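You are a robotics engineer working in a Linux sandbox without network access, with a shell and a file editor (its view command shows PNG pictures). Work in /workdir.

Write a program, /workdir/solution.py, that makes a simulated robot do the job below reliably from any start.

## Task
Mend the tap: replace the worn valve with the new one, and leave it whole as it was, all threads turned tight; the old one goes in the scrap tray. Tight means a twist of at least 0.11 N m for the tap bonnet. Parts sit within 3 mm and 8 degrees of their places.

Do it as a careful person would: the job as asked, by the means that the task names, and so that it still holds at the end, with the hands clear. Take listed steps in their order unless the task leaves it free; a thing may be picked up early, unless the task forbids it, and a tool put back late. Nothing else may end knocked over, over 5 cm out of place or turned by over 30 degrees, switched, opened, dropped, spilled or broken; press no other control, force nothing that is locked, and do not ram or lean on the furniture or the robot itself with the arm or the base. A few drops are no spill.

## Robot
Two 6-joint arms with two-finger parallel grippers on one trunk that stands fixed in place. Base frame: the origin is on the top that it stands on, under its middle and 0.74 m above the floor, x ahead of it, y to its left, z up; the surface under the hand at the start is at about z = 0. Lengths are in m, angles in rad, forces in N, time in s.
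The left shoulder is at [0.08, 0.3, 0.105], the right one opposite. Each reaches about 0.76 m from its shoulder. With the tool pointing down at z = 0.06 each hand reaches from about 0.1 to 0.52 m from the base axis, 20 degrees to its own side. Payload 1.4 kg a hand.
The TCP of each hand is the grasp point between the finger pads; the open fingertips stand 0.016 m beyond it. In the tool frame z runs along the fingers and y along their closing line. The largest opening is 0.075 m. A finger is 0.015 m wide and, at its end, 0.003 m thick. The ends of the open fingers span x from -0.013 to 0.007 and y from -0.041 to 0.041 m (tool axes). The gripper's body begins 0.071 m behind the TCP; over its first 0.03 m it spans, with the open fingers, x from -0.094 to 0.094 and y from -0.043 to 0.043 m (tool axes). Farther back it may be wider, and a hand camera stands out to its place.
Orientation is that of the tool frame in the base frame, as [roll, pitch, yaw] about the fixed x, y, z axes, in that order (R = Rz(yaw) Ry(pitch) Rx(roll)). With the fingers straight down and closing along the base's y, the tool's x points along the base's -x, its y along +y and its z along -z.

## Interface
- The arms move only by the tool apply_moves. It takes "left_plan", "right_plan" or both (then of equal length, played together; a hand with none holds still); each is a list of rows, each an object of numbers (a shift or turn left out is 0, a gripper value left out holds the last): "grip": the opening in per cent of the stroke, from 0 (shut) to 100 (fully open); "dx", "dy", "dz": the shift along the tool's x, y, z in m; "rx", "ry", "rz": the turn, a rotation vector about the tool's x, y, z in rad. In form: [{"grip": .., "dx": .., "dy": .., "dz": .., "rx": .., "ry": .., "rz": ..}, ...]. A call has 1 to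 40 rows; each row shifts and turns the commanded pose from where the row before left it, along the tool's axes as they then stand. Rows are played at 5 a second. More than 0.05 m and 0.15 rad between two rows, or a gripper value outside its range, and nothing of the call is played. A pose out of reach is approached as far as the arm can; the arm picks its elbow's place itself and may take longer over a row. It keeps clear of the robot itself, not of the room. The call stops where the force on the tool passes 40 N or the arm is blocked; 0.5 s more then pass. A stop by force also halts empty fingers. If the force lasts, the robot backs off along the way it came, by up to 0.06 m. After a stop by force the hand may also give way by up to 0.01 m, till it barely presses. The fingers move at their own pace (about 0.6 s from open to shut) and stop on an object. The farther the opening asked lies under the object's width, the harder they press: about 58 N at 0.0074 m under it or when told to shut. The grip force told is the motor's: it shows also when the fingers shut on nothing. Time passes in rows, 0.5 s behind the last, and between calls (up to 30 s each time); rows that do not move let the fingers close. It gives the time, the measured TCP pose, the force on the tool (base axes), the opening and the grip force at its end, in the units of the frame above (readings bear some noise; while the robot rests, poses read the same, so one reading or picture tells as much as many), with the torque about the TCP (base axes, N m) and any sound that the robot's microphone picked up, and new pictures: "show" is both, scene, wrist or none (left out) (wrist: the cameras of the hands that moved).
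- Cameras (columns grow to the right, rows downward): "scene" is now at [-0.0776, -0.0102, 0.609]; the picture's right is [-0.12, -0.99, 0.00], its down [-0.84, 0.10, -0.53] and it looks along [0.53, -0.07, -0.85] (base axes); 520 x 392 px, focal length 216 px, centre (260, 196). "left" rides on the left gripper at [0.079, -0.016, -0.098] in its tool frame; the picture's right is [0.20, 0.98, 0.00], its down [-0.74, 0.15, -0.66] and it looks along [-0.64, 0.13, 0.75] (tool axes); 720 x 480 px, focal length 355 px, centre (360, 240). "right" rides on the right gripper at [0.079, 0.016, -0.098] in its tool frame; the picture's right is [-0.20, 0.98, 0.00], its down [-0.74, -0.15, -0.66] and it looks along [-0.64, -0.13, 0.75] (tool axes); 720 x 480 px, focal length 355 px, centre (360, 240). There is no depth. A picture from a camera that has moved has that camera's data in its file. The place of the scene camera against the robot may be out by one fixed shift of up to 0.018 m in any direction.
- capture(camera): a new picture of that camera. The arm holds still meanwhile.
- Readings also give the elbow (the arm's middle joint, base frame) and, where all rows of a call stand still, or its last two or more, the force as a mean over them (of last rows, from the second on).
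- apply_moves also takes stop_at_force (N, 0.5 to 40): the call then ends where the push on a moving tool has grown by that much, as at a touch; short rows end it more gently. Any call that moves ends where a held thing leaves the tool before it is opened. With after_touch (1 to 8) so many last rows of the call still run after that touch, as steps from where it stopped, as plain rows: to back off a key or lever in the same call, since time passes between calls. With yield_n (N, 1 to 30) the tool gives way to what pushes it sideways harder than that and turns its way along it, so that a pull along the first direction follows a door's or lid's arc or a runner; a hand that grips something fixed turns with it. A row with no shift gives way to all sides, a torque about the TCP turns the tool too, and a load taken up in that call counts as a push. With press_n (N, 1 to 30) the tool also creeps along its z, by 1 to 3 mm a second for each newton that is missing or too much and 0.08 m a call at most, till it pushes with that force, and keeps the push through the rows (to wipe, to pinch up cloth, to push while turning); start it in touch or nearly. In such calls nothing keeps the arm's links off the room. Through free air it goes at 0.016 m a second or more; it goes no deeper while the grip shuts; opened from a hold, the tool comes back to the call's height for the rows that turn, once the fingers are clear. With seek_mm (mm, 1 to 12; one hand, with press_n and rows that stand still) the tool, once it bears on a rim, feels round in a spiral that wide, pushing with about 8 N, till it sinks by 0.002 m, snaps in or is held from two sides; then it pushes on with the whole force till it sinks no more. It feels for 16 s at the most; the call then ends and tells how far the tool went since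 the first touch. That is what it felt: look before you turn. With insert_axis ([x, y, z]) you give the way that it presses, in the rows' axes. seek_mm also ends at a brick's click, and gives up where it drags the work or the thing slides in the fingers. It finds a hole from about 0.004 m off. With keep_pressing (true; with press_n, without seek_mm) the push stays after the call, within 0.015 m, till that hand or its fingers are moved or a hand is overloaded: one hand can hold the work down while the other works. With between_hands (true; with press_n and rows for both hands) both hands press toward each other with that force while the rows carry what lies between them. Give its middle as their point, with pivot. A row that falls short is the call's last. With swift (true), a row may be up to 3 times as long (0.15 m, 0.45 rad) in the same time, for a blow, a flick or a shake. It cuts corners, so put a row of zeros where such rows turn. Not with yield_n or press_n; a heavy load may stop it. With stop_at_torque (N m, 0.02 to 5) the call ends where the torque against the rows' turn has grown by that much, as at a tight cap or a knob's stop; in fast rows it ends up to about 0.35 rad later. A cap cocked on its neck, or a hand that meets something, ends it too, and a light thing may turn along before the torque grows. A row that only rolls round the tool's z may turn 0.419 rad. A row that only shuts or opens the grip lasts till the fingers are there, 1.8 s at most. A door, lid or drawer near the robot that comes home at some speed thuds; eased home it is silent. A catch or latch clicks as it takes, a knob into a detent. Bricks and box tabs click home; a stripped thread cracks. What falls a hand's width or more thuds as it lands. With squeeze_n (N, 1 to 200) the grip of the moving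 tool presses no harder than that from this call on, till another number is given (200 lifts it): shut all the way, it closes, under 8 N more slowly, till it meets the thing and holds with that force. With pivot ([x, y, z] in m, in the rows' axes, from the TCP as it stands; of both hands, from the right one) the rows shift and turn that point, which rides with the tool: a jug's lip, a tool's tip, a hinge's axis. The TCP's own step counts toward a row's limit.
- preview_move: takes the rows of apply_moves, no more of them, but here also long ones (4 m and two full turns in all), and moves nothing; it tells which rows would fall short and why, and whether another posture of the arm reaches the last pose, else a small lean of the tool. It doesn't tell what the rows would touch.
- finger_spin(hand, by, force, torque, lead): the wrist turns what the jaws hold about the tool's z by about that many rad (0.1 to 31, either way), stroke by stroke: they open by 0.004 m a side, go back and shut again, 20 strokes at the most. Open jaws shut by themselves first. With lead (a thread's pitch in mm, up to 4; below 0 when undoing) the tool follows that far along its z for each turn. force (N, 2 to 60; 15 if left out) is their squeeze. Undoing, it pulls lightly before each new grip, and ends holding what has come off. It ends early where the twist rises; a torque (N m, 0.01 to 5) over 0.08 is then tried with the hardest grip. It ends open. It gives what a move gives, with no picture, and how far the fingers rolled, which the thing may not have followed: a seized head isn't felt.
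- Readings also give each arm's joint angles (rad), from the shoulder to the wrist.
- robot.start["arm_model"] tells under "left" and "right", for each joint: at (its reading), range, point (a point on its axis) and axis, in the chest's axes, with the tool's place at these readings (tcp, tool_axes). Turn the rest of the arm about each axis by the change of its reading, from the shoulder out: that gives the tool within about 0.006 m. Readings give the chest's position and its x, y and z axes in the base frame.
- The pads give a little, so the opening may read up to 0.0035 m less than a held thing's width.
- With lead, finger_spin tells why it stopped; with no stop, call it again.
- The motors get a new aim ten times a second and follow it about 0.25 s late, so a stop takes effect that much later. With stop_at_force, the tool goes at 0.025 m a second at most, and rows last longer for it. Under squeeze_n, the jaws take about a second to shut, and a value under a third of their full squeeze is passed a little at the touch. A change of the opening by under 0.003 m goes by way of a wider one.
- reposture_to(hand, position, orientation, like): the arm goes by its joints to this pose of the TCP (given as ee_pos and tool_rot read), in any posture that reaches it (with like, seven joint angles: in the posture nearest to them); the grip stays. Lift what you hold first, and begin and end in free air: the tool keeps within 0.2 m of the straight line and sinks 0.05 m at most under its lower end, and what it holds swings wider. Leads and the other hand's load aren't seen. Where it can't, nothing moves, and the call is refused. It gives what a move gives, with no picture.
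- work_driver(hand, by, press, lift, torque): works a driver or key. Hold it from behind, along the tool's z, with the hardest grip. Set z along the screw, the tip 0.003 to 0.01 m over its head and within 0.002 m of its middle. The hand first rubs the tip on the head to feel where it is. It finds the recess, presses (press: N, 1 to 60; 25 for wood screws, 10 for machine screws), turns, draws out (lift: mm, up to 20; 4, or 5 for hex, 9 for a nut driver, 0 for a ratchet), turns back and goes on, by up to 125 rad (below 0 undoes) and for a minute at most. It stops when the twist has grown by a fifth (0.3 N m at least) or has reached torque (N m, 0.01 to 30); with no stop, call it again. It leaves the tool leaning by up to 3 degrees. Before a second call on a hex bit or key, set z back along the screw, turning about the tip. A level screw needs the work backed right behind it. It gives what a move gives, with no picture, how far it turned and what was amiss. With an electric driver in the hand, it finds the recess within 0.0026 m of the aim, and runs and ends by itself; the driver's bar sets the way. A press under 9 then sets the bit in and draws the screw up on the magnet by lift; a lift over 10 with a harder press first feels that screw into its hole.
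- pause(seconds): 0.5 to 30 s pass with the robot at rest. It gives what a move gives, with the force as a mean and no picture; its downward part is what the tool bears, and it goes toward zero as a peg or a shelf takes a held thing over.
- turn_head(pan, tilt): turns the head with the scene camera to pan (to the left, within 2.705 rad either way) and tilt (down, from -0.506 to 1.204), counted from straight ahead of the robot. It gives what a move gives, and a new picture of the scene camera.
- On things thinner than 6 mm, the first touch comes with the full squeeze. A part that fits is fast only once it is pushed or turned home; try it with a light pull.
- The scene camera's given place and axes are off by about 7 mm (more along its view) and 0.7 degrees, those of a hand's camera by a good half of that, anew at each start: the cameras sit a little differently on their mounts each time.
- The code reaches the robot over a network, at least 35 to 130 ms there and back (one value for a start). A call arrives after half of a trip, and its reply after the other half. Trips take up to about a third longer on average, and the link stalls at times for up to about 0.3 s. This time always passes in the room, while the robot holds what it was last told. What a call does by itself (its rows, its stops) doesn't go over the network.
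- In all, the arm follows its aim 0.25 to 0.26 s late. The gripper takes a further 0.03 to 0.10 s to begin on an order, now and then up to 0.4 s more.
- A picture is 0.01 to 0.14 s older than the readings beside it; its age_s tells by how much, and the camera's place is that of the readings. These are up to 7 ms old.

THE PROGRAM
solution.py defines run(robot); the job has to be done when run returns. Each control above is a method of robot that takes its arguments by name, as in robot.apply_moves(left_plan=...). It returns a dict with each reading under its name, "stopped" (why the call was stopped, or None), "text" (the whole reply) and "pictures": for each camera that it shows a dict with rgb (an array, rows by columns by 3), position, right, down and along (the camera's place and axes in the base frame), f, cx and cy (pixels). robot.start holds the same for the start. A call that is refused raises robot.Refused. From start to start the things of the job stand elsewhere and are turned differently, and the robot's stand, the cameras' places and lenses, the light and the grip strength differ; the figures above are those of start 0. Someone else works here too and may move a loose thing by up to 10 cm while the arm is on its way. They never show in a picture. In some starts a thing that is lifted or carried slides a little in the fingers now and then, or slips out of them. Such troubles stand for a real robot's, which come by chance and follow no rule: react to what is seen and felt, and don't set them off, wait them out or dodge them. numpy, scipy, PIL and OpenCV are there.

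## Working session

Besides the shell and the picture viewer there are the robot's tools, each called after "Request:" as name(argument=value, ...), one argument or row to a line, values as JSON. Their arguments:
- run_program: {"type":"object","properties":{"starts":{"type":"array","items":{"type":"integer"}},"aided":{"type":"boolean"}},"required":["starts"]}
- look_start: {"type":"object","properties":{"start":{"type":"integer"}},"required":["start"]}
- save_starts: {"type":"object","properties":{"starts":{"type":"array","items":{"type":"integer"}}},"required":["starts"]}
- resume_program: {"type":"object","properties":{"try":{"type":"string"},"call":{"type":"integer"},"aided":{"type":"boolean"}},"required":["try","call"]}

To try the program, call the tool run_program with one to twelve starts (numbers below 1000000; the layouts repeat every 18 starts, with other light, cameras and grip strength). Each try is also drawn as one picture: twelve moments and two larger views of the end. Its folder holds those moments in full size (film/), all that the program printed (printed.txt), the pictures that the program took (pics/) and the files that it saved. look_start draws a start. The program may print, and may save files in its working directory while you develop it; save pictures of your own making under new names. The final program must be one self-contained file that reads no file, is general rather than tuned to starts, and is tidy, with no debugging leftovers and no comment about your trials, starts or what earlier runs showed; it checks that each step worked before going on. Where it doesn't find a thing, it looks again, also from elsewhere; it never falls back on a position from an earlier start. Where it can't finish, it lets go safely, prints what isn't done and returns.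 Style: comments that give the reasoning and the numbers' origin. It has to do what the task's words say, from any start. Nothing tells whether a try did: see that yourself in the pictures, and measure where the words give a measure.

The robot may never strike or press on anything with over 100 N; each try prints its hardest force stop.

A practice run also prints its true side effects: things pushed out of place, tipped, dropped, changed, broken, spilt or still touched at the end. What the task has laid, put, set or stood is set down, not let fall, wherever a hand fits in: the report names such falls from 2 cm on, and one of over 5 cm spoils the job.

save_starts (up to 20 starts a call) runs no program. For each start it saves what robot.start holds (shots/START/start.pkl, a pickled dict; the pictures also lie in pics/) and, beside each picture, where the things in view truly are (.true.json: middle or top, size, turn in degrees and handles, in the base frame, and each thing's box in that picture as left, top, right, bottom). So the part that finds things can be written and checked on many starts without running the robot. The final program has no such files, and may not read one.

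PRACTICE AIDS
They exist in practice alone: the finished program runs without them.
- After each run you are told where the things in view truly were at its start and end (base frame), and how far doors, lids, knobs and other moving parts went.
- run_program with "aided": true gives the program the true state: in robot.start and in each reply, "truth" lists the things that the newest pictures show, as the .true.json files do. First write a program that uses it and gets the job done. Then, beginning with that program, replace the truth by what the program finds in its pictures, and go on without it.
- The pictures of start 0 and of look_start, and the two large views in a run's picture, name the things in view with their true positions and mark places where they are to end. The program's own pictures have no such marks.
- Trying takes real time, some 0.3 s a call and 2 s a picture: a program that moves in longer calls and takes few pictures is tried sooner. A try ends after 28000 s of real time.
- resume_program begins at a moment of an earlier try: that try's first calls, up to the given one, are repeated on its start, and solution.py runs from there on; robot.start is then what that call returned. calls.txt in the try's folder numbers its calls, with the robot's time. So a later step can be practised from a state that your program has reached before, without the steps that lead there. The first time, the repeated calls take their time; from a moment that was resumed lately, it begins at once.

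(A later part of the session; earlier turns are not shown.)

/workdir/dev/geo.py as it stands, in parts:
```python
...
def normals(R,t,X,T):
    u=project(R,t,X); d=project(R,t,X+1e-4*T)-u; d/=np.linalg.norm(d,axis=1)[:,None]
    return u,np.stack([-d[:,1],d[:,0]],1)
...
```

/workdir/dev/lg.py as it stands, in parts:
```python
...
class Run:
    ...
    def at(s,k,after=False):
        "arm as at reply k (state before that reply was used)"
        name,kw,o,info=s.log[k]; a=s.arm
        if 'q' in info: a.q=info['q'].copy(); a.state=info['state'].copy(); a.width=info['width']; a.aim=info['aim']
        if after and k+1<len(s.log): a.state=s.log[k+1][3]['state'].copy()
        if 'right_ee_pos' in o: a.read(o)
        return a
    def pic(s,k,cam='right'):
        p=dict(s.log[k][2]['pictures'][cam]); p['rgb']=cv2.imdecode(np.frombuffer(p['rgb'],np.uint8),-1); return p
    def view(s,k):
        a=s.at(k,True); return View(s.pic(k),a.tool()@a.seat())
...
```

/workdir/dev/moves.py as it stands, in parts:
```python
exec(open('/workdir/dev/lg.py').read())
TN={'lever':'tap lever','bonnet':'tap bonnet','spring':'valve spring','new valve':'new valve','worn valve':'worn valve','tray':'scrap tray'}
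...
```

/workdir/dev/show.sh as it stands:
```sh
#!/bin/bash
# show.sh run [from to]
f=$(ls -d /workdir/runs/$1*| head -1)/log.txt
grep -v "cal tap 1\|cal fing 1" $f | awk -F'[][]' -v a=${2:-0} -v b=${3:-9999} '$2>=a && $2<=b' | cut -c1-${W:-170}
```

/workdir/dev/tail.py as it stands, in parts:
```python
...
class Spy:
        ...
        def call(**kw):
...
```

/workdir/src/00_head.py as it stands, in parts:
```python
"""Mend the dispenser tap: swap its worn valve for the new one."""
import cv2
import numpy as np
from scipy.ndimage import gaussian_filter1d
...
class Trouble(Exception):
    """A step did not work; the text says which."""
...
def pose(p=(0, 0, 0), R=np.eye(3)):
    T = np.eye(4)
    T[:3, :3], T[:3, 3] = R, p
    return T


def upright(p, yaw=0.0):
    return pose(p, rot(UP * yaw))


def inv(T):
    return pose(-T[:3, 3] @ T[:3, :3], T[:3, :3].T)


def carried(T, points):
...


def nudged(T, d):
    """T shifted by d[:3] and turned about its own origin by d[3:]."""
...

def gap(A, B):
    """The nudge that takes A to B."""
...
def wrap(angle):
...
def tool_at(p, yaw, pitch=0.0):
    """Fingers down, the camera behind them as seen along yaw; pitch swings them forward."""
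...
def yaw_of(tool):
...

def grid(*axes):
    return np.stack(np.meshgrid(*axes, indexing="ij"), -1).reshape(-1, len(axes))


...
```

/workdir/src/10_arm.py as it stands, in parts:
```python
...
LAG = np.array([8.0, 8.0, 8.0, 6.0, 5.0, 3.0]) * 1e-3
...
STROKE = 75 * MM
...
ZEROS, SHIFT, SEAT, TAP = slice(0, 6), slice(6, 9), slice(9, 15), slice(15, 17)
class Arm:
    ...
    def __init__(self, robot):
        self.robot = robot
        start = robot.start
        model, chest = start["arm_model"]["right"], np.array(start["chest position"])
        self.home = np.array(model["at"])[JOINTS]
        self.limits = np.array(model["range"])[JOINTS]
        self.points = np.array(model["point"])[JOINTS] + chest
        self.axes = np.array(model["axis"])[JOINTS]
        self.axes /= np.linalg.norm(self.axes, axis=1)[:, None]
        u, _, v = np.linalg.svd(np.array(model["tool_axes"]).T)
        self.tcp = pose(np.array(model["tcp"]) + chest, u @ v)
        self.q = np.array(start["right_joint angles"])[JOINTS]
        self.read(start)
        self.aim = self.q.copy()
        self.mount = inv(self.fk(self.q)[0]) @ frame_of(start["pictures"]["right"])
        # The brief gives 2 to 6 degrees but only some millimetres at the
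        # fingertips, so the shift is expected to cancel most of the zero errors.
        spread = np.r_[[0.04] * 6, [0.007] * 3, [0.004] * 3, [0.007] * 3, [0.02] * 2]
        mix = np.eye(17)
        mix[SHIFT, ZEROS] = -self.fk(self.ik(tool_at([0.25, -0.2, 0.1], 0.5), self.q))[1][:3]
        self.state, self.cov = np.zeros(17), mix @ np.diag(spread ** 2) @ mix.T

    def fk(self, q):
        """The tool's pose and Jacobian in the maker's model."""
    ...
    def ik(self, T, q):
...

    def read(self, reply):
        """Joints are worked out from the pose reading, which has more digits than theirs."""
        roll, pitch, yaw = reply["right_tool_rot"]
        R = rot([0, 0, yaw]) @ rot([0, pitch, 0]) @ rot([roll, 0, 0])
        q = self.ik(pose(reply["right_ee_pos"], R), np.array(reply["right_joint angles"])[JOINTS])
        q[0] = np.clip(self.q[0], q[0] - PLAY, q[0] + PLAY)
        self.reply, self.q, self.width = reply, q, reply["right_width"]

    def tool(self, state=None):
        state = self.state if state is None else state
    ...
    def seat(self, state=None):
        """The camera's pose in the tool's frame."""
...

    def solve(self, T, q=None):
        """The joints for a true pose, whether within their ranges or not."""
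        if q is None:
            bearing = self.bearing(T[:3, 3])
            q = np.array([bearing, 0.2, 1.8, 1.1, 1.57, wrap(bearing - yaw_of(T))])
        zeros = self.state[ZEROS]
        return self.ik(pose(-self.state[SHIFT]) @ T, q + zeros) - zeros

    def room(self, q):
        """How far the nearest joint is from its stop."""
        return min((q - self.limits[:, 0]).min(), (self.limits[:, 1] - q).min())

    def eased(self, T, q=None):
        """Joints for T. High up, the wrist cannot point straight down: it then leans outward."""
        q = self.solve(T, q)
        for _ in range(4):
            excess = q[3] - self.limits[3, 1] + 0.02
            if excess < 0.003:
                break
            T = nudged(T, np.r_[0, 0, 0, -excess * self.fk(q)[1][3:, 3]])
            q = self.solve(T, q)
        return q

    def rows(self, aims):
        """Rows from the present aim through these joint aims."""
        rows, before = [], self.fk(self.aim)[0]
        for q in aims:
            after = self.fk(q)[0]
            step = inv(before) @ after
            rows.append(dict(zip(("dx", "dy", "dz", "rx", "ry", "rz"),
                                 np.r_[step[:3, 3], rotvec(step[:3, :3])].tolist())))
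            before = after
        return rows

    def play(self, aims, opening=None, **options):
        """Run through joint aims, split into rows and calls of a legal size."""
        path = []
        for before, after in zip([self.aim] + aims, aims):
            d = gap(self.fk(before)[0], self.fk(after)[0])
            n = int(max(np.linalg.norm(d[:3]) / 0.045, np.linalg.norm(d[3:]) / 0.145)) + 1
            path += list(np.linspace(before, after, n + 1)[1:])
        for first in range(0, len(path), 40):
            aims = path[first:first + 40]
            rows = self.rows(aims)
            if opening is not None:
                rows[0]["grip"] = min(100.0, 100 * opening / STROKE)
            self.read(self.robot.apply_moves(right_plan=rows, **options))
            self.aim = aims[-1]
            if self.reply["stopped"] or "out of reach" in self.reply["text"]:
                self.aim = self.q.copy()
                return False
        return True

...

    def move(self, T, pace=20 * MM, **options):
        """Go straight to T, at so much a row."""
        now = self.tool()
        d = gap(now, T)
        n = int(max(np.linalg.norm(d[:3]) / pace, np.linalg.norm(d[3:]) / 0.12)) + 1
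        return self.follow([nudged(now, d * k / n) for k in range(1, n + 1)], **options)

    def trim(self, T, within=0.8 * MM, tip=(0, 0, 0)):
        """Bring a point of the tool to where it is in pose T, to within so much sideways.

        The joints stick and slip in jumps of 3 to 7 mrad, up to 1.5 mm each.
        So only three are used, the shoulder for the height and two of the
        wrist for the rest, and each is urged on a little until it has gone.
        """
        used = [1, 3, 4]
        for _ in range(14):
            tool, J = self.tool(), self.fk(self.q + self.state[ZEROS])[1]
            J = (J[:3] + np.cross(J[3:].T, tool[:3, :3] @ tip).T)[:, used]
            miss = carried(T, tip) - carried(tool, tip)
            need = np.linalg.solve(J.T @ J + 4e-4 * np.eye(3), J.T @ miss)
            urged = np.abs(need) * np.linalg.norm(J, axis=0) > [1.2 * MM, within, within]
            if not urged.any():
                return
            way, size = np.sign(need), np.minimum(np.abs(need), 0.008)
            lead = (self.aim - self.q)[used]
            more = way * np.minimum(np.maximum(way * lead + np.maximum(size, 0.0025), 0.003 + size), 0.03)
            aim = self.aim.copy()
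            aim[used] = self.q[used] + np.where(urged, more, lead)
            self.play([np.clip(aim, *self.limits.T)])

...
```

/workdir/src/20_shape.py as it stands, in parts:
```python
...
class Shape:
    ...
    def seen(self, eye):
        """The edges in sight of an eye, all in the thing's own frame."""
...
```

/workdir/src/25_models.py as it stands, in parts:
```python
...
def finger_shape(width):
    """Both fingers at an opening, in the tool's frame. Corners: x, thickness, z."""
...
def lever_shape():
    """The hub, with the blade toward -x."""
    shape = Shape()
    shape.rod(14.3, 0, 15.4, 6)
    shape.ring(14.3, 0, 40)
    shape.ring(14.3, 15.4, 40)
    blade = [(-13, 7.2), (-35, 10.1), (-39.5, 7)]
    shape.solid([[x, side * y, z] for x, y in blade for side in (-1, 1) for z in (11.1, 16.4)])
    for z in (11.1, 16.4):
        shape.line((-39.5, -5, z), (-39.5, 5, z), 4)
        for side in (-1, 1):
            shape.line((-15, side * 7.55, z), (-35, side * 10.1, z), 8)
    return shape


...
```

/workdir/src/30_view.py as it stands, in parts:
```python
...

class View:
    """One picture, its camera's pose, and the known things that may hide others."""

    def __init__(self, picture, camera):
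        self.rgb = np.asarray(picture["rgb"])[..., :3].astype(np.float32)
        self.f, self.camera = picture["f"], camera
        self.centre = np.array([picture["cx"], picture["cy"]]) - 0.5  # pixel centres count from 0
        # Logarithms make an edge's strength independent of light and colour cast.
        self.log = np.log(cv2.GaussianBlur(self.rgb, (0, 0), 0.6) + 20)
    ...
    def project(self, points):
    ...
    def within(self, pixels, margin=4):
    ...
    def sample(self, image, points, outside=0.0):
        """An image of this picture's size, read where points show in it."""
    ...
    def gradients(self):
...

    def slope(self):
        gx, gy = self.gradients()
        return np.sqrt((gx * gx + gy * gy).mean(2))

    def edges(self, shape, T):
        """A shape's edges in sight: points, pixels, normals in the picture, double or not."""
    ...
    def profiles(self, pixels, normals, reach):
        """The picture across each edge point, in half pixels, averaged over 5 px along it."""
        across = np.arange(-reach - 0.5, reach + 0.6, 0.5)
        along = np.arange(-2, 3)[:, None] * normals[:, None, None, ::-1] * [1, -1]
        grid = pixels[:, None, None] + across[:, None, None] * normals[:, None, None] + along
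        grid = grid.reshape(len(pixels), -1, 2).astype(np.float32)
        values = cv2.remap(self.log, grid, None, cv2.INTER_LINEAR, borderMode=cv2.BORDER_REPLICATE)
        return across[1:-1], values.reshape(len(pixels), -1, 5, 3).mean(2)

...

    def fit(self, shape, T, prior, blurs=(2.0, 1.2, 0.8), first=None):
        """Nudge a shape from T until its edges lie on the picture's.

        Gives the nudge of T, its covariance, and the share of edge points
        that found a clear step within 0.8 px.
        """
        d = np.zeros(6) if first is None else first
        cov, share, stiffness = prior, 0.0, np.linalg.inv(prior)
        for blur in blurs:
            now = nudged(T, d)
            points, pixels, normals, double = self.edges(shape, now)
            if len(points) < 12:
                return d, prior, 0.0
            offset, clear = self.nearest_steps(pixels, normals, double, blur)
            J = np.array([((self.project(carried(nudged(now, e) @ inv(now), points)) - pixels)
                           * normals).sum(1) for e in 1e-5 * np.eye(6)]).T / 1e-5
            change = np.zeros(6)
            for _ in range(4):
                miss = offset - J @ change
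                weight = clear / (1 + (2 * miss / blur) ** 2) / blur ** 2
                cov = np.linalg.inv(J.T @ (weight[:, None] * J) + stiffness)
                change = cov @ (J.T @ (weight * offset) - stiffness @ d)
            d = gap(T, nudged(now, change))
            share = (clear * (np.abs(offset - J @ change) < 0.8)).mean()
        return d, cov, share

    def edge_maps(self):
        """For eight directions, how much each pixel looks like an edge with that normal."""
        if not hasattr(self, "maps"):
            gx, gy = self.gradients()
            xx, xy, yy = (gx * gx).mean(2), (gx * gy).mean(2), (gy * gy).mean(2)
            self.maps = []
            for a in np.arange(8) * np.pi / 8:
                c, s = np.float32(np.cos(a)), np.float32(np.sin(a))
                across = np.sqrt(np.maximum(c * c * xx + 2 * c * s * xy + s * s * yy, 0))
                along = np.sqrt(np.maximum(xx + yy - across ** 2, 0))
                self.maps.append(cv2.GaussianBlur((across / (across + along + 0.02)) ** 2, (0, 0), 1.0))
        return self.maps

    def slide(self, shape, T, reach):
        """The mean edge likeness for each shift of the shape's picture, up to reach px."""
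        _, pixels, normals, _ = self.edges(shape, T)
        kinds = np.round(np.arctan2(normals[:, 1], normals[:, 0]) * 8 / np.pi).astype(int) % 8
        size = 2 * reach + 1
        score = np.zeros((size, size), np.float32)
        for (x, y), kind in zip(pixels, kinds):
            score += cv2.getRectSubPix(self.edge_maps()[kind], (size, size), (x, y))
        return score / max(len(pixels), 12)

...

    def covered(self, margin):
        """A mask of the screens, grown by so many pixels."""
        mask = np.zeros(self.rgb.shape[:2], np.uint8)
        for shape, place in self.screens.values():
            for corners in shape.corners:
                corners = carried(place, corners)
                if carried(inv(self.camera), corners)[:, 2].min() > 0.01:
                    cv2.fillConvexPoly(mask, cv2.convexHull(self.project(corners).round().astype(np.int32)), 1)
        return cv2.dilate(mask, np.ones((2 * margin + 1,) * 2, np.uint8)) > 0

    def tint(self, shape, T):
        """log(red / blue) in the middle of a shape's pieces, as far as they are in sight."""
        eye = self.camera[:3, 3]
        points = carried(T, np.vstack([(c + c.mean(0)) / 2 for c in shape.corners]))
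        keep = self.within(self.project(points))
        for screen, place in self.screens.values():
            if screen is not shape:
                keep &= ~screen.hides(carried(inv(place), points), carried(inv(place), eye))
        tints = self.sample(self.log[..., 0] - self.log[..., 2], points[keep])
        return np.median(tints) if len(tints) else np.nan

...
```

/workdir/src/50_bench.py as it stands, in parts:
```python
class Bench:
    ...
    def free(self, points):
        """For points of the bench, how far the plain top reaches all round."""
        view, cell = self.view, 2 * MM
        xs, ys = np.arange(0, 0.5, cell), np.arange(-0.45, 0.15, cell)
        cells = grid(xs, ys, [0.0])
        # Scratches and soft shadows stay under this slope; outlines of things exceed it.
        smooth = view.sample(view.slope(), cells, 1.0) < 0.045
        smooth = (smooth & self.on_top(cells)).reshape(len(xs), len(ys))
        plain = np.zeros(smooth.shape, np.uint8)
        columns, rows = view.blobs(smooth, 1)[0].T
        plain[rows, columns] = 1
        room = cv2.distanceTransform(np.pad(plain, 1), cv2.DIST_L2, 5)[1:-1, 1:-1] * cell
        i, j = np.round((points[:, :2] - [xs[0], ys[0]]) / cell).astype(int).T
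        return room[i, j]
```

View /tmp/o.png

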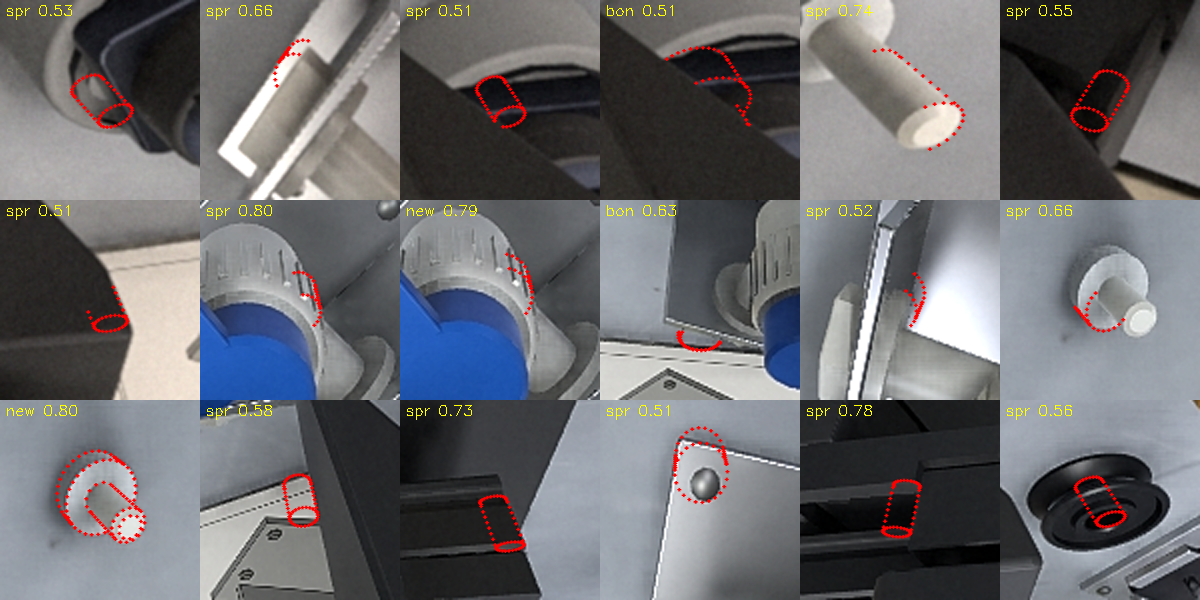

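```bash
cd /workdir; for s in 2 3 5 8 9; do echo == $s; dev/show.sh 015_start$s | awk '/enter/{p=1} /pick_up/{p=0} p' | grep "enter\|dip\|lower \[" | cut -c1-100 | awk '/enter/{n=0} {n++; if (n<=12) print}' | sed 's/^\[[0-9]*\] *//' | tr -s ' ' | awk '/enter/{printf "\n%s %s:",$2,$3; next} /dip/{printf " |%s",$0; next} {sub(/lower/,"L"); split($0,a," "); gsub(/\[ /,"["); split($0,a," "); printf " L%s %s %s F%s",a[2],a[3],a[4],a[10]}'; echo; done
```

```text
== 2

new valve: |dip [-0.1 0.7 -1.9] L[-0.3 -0. -5.7 F1.1] L[-0.6 0.2 -1. F5.6]
spring t=248: |dip [ 0.1 0.2 -2.4] L[0.5 -0.6 -5. F1.4, L[-0.2 -1.2 0.8 F6.2]
bonnet t=279: |dip [ 0.4 -0.6 -1.9] L[-0.1 0.4 -3.1 F1.7] L[-0.7 0.2 -0.9 F5.8]
lever t=425: |dip [-0.2 0.4 -2.6] L[0.2 0.5 -3.4 F2.3] L[0.8 0.1 -1.7 F4.0] L[1.1 0. -1.8 F10.8]
== 3

new valve: |dip [ 1.2 0.3 -1.3] L[0.2 0.1 -5.4 F0.8] L[-0.5 0.9 -0.1 F4.5]
spring t=261: |dip [ 0.8 0.3 -1.4] L[0.6 0.9 -4.6 F0.1] L[0. 0.7 -1.1 F4.2]
bonnet t=290: |dip [-0.5 -0.1 -1.7] L[-0.3 0.5 -1.8 F6.2] |dip [ 0.3 0. -1.3] L[-1. -0.8 -4.4 F1.0] L[-1.1 0.5 -1. F4.6]
== 5

new valve: |dip [ 0.8 0.6 -0.5] L[0.4 1. -4.6 F1.4] L[-0.2 0.5 -0.7 F4.9]
spring t=258: |dip [ 0.3 -1.6 -2.6] L[0.2 0.2 -5.9 F0.8] L[-0.1 0.7 -1.2 F4.4]
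bonnet t=287: |dip [-0.4 -0.2 -0.4] L[-0.4 0.3 -4.7 F0.7] L[-0.5 0.3 -0.4 F5.4]
lever t=431: |dip [-0.8 -0.6 -1.9] L[0.2 -0.4 -5. F1.2] L[-0.1 -0.3 -0.6 F6.0] L[-0.1 -0.4 -1. F10.2]
== 8

new valve: |dip [ 0.1 0.8 -1.7] L[-0.4 0.6 -4.1 F0.5] L[0.2 0.2 -0.2 F5.0]
spring t=253: |dip [-0.8 0.1 -3. ] L[-0.6 0.5 -4.6 F2.8] L[-0.5 1. -0.7 F1.7]
bonnet t=286: |dip [-0.3 0.1 -1.5] L[0.3 0.7 -1.6 F2.7] |dip [-0.1 -0.4 -1.2] L[0.8 1. -1.3 F1.7, |dip [ 0.1 -0.5 -0.9] L[1.1 1.2 -1.1 F3.7] |dip [-0.8 -0.4 -2. ] L[-0. -0. -4.2 F0.7] L[-0.2 0.3 -0.8 F4.0]
lever t=454: |dip [ 0.2 0.4 -1.1] L[0.2 0.7 -4.5 F0.0, L[0.3 0.4 -0.9 F5.2] L[0.5 0.2 -1.4 F12.1]
== 9

new valve: |dip [-0.2 0.4 -1.3] L[0.5 0.6 -4.2 F2.2] L[1. -0.1 -0.6 F5.1]
spring t=246: |dip [-0.6 -0.4 -3.6] L[-0.3 0.1 -5.8 F1.0] L[-0.4 -0.3 -0.8 F5.5]
bonnet t=272: |dip [-0.3 -0. -1.6] L[0.3 -0.1 -4.3 F0.3] L[-0.5 -0.1 -1.5 F2.7]
lever t=413: |dip [ 0.5 0.2 -2.5] L[1.1 0.3 -3.7 F2.0] L[1.1 -0.3 -1.2 F2.4] L[1. -0.3 -2.4 F8.0]
```

```bash
cd /workdir; cat > solution.py <<'E'
import numpy as np
def run(robot):
    def go(tag,rows,**k):
        o=robot.apply_moves(right_plan=rows,**k)
        print(tag,o['right_ee_pos'],o['stopped'],[l for l in o['text'].split('\n') if not l.startswith(('time_s','left_','right_','chest','head pan','right joints allow'))], [k for k in o if not k.startswith(('left_','right_'))] if tag=='up' else '')
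    go('up',[{'dz':-.02}]*2)
    go('far',[{'dx':-.02}]*6)
    go('still',[{}]*2)
    go('back',[{'dx':.02}]*6)
    go('back',[{'dx':.02}]*6)
    go('in',[{'dx':.02}]*12)
    go('still',[{}]*2)
    go('out',[{'dx':-.02}]*5)
    go('out',[{'dx':-.02}]*2)
    go('roll',[{'rz':.14}]*20)
    go('rollback',[{'rz':-.14}]*5,stop_at_torque=.2)
E
```

```text
(no output)
```

Request:
run_program(
  starts=[3],
  aided=true,
)

```text
start 3: the program ran to its end; ended at 16 s after 11 calls; force stops 0; side effects: none; picture: runs/016_start3/film.png
truly, at the start (base frame, m): new valve middle [0.171, -0.144, 0.024], turned -166.0 degrees; tap bonnet middle [0.246, -0.16, 0.104], turned -90.0 degrees; tap lever middle [0.233, -0.16, 0.12], turned -90.0 degrees; tap scrap top [0.213, 0.002, 0.004], turned -61.0 degrees; pulley frame middle [0.376, 0.36, 0.038], turned -90.0 degrees; cover plate middle [0.486, 0.36, 0.015], turned -90.0 degrees; cable guard middle [0.436, 0.16, 0.02], turned -90.0 degrees; rubber bumper middle [0.261, 0.325, 0.009], turned -90.0 degrees; star knob middle [0.261, 0.255, 0.009], turned -90.0 degrees; pulley wheel middle [0.346, 0.16, 0.01], turned -90.0 degrees; tap leaflet middle [0.509, -0.141, 0.133], turned -75.0 degrees; long spacer middle [0.261, 0.395, 0.02], turned -90.0 degrees; short spacer middle [0.256, 0.185, 0.005], turned -90.0 degrees; brass bush middle [0.256, 0.12, 0.014], turned -90.0 degrees; yellow mailer left lid wing middle [0.364, -0.533, 0.002], turned to 0.0 degrees (shut 90.0, open 0.0); pulley leaflet middle [0.665, 0.36, 0.133], turned -90.0 degrees
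truly, at the end (base frame, m): new valve middle [0.171, -0.144, 0.024], turned -166.0 degrees; tap bonnet middle [0.246, -0.16, 0.104], turned -90.0 degrees; tap lever middle [0.233, -0.16, 0.12], turned -90.0 degrees; tap scrap top [0.213, 0.002, 0.004], turned -61.0 degrees; pulley frame middle [0.376, 0.36, 0.038], turned -90.0 degrees; cover plate middle [0.486, 0.36, 0.015], turned -90.0 degrees; cable guard middle [0.436, 0.16, 0.02], turned -90.0 degrees; rubber bumper middle [0.261, 0.325, 0.009], turned -90.0 degrees; star knob middle [0.261, 0.255, 0.009], turned -90.0 degrees; pulley wheel middle [0.346, 0.16, 0.01], turned -90.0 degrees; long spacer middle [0.261, 0.395, 0.02], turned -90.0 degrees; short spacer middle [0.256, 0.185, 0.005], turned -90.0 degrees; yellow mailer left inner wall middle [0.191, -0.453, 0.002], turned to 0.0 degrees (shut 90.0, open 0.0); brass bush middle [0.256, 0.12, 0.014], turned -90.0 degrees; yellow mailer left wall top middle [0.191, -0.483, 0.002], turned to 0.0 degrees (shut 90.0, open 0.0); yellow mailer left back ear middle [0.276, -0.519, 0.002], turned to 0.0 degrees (shut 90.0, open 0.0)
truly, parts that move: yellow mailer left lid wing turns from 90 (shut) to 0 (open) degrees: 0 at the start, 0 to 0 on the way, 0 at the end; yellow mailer left inner wall turns from 90 (shut) to 0 (open) degrees: 0 at the start, 0 to 0 on the way, 0 at the end; yellow mailer left wall top turns from 90 (shut) to 0 (open) degrees: 0 at the start, 0 to 0 on the way, 0 at the end; yellow mailer left outer wall turns from 90 (shut) to 0 (open) degrees: -0 at the start, -0 to -0 on the way, -0 at the end; yellow mailer left back ear turns from 90 (shut) to 0 (open) degrees: 0 at the start, 0 to 0 on the way, 0 at the end
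up [0.394, -0.2964, 0.1485] None ['right hand out of reach, approached as far as the arm can: row 2 (row 2: joint 4 at its end (1 is at the shoulder); short by 0.016 m and 0.0 rad)'] ['stopped', 'text', 'time_s', 'right hand out of reach, approached as far as the arm can', "right joints allow a turn about the tool's z of", 'chest position', 'chest axes', 'head pan, tilt', 'truth', 'pictures']
far [0.4018, -0.2963, 0.1489] None ['right hand out of reach, approached as far as the arm can: row 1 (row 1: joint 4 at its end (1 is at the shoulder); short by 0.011 m and 0.0 rad)'] 
still [0.4018, -0.2961, 0.1488] None [] 
back [0.2855, -0.2963, 0.1479] None [] 
back [0.1682, -0.296, 0.1488] None [] 
in [0.1636, -0.2959, 0.1484] None ['right hand out of reach, approached as far as the arm can: row 1 (row 1: joint 4 at its end (1 is at the shoulder); short by 0.016 m and 0.0 rad)'] 
still [0.1636, -0.2959, 0.1484] None [] 
out [0.2559, -0.2944, 0.1459] None [] 
out [0.2944, -0.2954, 0.1466] None [] 
roll [0.303, -0.2999, 0.1477] None ['right hand out of reach, approached as far as the arm can: row 17 (row 17: joint 6 at its end (1 is at the shoulder); short by 0.001 m and 0.14 rad)'] 
rollback [0.2972, -0.2975, 0.1464] None []
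```

```bash
cd /workdir; mkdir -p old && cp -r src old/src_015; python3 - <<'E'
exec(open('/workdir/dev/lg.py').read())
r=Run('015_start2'); print({k:v for k,v in r.log[19][2].items() if 'heard' in k})
def sub(f,a,b):
    s=open(f).read(); assert s.count(a)==1,(f,a,s.count(a)); open(f,'w').write(s.replace(a,b))
def between(f,a,b,new):
    s=open(f).read(); i=s.index(a); j=s.index(b,i) if b else len(s); open(f,'w').write(s[:i]+new+s[j:])
f='src/10_arm.py'
between(f,'    def ik(','    def read(','''    def ik(self, T, q, stop=np.inf):
        """Newton's steps from q. Where the wrist would bend beyond stop, the tool leans instead."""
        for _ in range(40):
            now, J = self.fk(q)
            miss = gap(now, T)
            step = damped(J, miss, 1e-6)
            if q[3] + step[3] > stop:
                miss -= J[:, 3] * (stop - q[3])
                J[:3, 3] = 0
                step = damped(J, miss, 1e-6)
                step[3] = stop - q[3]
            size = np.abs(step).max()
            q = q + step * 0.4 / max(size, 0.4)
            if size < 1e-5:
                break
        return q

''')
between(f,'    def solve(','    def room(','''    def solve(self, T, q=None, lean=False):
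        """The joints for a true pose. High up, the wrist cannot point straight down: lean allows for that."""
        if q is None:
            bearing = self.bearing(T[:3, 3])
            q = np.array([bearing, 0.2, 1.8, 1.1, 1.57, wrap(bearing - yaw_of(T))])
        zeros = self.state[ZEROS]
        stop = self.limits[3, 1] + zeros[3] - 0.025 if lean else np.inf
        return self.ik(pose(-self.state[SHIFT]) @ T, q + zeros, stop) - zeros

''')
between(f,'    def eased(','    def rows(','')
between(f,'    def play(','    def move(','''    def split(self, before, after):
        """Joint aims up to after, close enough for a row each (0.05 m, 0.15 rad)."""
        d = gap(self.fk(before)[0], self.fk(after)[0])
        if np.linalg.norm(d[:3]) < 0.048 and np.linalg.norm(d[3:]) < 0.147:
            return [after]
        return self.split(before, (before + after) / 2) + self.split((before + after) / 2, after)

    def play(self, aims, opening=None, **options):
        """Run through joint aims, 40 rows to a call."""
        path = [q for before, after in zip([self.aim] + aims, aims) for q in self.split(before, after)]
        for first in range(0, len(path), 40):
            aims = path[first:first + 40]
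            rows = self.rows(aims)
            if opening is not None:
                rows[0]["grip"] = min(100.0, 100 * opening / STROKE)
            try:
                self.read(self.robot.apply_moves(right_plan=rows, **options))
            except self.robot.Refused as refusal:
                raise Trouble(f"a move was refused: {refusal}") from refusal
            self.aim = aims[-1]
            if self.reply["stopped"] or "out of reach" in self.reply["text"]:
                self.aim = self.q.copy()
                raise Trouble(f"a move ended early: {self.reply['stopped'] or 'out of reach'}")

    def follow(self, poses, opening=None, free=True, **options):
        """One row per pose; each joint's aim leads by its lag on the side it moves to."""
        q, lead, aims = self.q, self.aim - self.q, []
        for T in poses:
            after = self.solve(T, q, lean=True)
            step = after - q
            lead = np.clip(lead + np.sign(step) * np.maximum(np.abs(step) - 0.001, 0) * 4, -LAG, LAG)
            aims.append(np.clip(after + lead, self.limits[:, 0] + 0.005, self.limits[:, 1] - 0.005))
            q = after
        self.play(aims, opening, **options)
        if free:
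            # The robot's own aim cannot be read and drifts from this one. In
            # free air the lead has to be the expected one, which sets it right.
            self.aim = self.aim - np.clip((self.aim - self.q - lead) / 2, -0.004, 0.004)

''')
sub(f,"        return self.follow([nudged(now","        self.follow([nudged(now")
sub(f,"need = np.linalg.solve(J.T @ J + 4e-4 * np.eye(3), J.T @ miss)","need = damped(J, miss, 4e-4)")
sub(f,"        self.reply, self.q, self.width = reply, q, reply[\"right_width\"]\n","        self.reply, self.q, self.width = reply, q, reply[\"right_width\"]\n        self.heard += str(reply.get(\"heard\", \"\"))\n")
sub(f,"        self.read(start)\n","        self.heard = \"\"\n        self.read(start)\n")
sub(f,"        spread = np.r_[[0.04] * 6","        errors = np.r_[[0.04] * 6"); sub(f,"np.diag(spread ** 2)","np.diag(errors ** 2)")
sub('src/00_head.py','def grid(','''def damped(J, miss, damping):
    """The least-squares step that makes up a miss."""
    return np.linalg.solve(J.T @ J + damping * np.eye(J.shape[1]), J.T @ miss)


def grid(''')
f='src/30_view.py'
between(f,'    def covered(','    def tint(','''    def painted(self, things, margin):
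        """A mask of (shape, pose) pairs, grown by so many pixels."""
        mask = np.zeros(self.rgb.shape[:2], np.uint8)
        for shape, place in things:
            for corners in shape.corners:
                corners = carried(place, corners)
                if carried(inv(self.camera), corners)[:, 2].min() > 0.01:
                    outline = cv2.convexHull(self.project(corners).round().astype(np.int32))
                    cv2.fillConvexPoly(mask, outline, 1)
        return cv2.dilate(mask, np.ones((2 * margin + 1,) * 2, np.uint8)) > 0

    def covered(self, margin, but=None):
        return self.painted([screen for screen in self.screens.values() if screen[0] is not but], margin)

    def in_sight(self, shape, T):
        """The share of a shape's edges that neither the screens nor the picture's border hide."""
        facing = shape.seen(carried(inv(T), self.camera[:3, 3]))[0]
        return len(self.edges(shape, T)[0]) / max(len(facing), 1)

    def plain(self, mask):
        """The share of a mask that shows bare bench: smooth, and lighter than the black robot."""
        return ((self.slope < PLAIN) & (self.rgb.max(2) > 45))[mask].mean() if mask.any() else 0.0

    def alone(self, shape, T):
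        """How plain the picture is all round a shape."""
        band = self.painted([(shape, T)], 10) & ~self.painted([(shape, T)], 4)
        return self.plain(band & ~self.covered(4, shape))

''')
sub(f,"    def slope(self):","    @cached_property\n    def slope(self):")
between(f,'    def edge_maps(','    def slide(','''    @cached_property
    def edge_maps(self):
        """For eight directions, how much each pixel looks like an edge with that normal."""
        gx, gy = self.gradients()
        xx, xy, yy = (gx * gx).mean(2), (gx * gy).mean(2), (gy * gy).mean(2)
        maps = []
        for a in np.arange(8) * np.pi / 8:
            c, s = np.float32(np.cos(a)), np.float32(np.sin(a))
            across = np.sqrt(np.maximum(c * c * xx + 2 * c * s * xy + s * s * yy, 0))
            along = np.sqrt(np.maximum(xx + yy - across ** 2, 0))
            maps.append(cv2.GaussianBlur((across / (across + along + 0.02)) ** 2, (0, 0), 1.0))
        return maps

''')
sub(f,"self.edge_maps()[kind]","self.edge_maps[kind]")
sub(f,"class View:","""# Scratches and soft shadows stay under this slope of log brightness per pixel; outlines exceed it.
PLAIN = 0.045


class View:""")
sub(f,"blurs=(2.0, 1.2, 0.8), first=None","first=None, blurs=(3.0, 2.0, 1.2, 0.8, 0.8)")
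sub(f,"""        grid = pixels[:, None, None] + across[:, None, None] * normals[:, None, None] + along
        grid = grid.reshape(len(pixels), -1, 2).astype(np.float32)
        values = cv2.remap(self.log, grid,""","""        spots = pixels[:, None, None] + across[:, None, None] * normals[:, None, None] + along
        spots = spots.reshape(len(pixels), -1, 2).astype(np.float32)
        values = cv2.remap(self.log, spots,""")
sub('src/00_head.py','import cv2\n','from functools import cached_property\n\nimport cv2\n')
f='src/50_bench.py'
between(f,"        # Scratches and","        smooth = (smooth &","        smooth = view.sample(view.slope, cells, 1.0) < PLAIN\n")
m='src/25_models.py'
sub(m,"(-35, 10.1), (-39.5, 7)]","(-36, 10.2), (-40.5, 7)]"); sub(m,"(-39.5, -5, z), (-39.5, 5, z)","(-40.5, -5, z), (-40.5, 5, z)")
E
```

```text
{'heard': 'pop'}
```

```bash
cd /workdir; cat > /tmp/a.py <<'E'
import glob,sys
src=[f for f in sorted(glob.glob('/workdir/src/*.py'))]
exec(open('/workdir/dev/lg.py').read())
r=Run('015_start3'); a=r.at(13); p=r.pic(13); v=View(p,None); F=finger_shape(.075)
cells=grid(np.arange(.04,.45,.015),np.arange(-.37,.13,.015),[.012]); re=np.linalg.norm((cells-a.points[0])[:,:2],axis=1); cells=cells[(re>.08)&(re<.48)]
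T=a.tool(); v.camera=T@a.seat(); v.screens={'f':(F,T)}; mask=v.covered(14)|(cv2.dilate(cv2.erode((v.rgb.max(2)<45).astype(np.uint8),np.ones((9,9))),np.ones((35,35)))>0)
cv2.imwrite('/tmp/o.png',(v.rgb*(1-.5*mask[...,None]))[:,:,::-1].astype(np.uint8))
C=[]
for reach in (.13,.2,.28):
    for b in np.arange(-.3,1.51,.3):
        for turn in (-1.8,-1.2,-.6,0,.6,1.2,1.8):
            T=upright(a.points[0]*[1,1,0],b)@tool_at([reach,0,.16],turn); v.camera=T@a.seat()
            px=v.project(cells); ok=v.within(px,35)&(np.linalg.norm(cells-v.camera[:3,3],axis=1)<.36)&(carried(inv(v.camera),cells)[:,2]>.05)&~v.sample(mask,cells,1).astype(bool)
            C.append(((reach,round(b,1),turn),ok))
cnt=np.zeros(len(cells))
for n in range(12):
    k=max(range(len(C)),key=lambda k:(C[k][1]*.2**cnt).sum()); cnt+=C[k][1]; print(C[k][0],C[k][1].mean().round(2),(cnt>0).mean().round(2),(cnt>1).mean().round(2))
print(cells[cnt==0][:,:2]*1000)
E
python3 /tmp/a.py | head -30
```

```text
(0.2, np.float64(0.9), 0) 0.36 0.36 0.0
(0.28, np.float64(0.6), 0) 0.34 0.56 0.14
(0.13, np.float64(1.2), -0.6) 0.34 0.74 0.28
(0.28, np.float64(1.2), 0.6) 0.28 0.84 0.37
(0.13, np.float64(0.0), 1.2) 0.3 0.91 0.53
(0.28, np.float64(0.6), -0.6) 0.33 0.94 0.66
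(0.28, np.float64(1.2), 1.2) 0.27 0.97 0.75
(0.2, np.float64(0.0), -1.2) 0.18 0.99 0.81
(0.28, np.float64(0.9), -1.8) 0.34 0.99 0.88
(0.28, np.float64(1.2), 0) 0.32 1.0 0.92
(0.28, np.float64(0.3), -1.2) 0.27 1.0 0.95
(0.28, np.float64(0.9), 1.2) 0.33 1.0 0.96
[]
```

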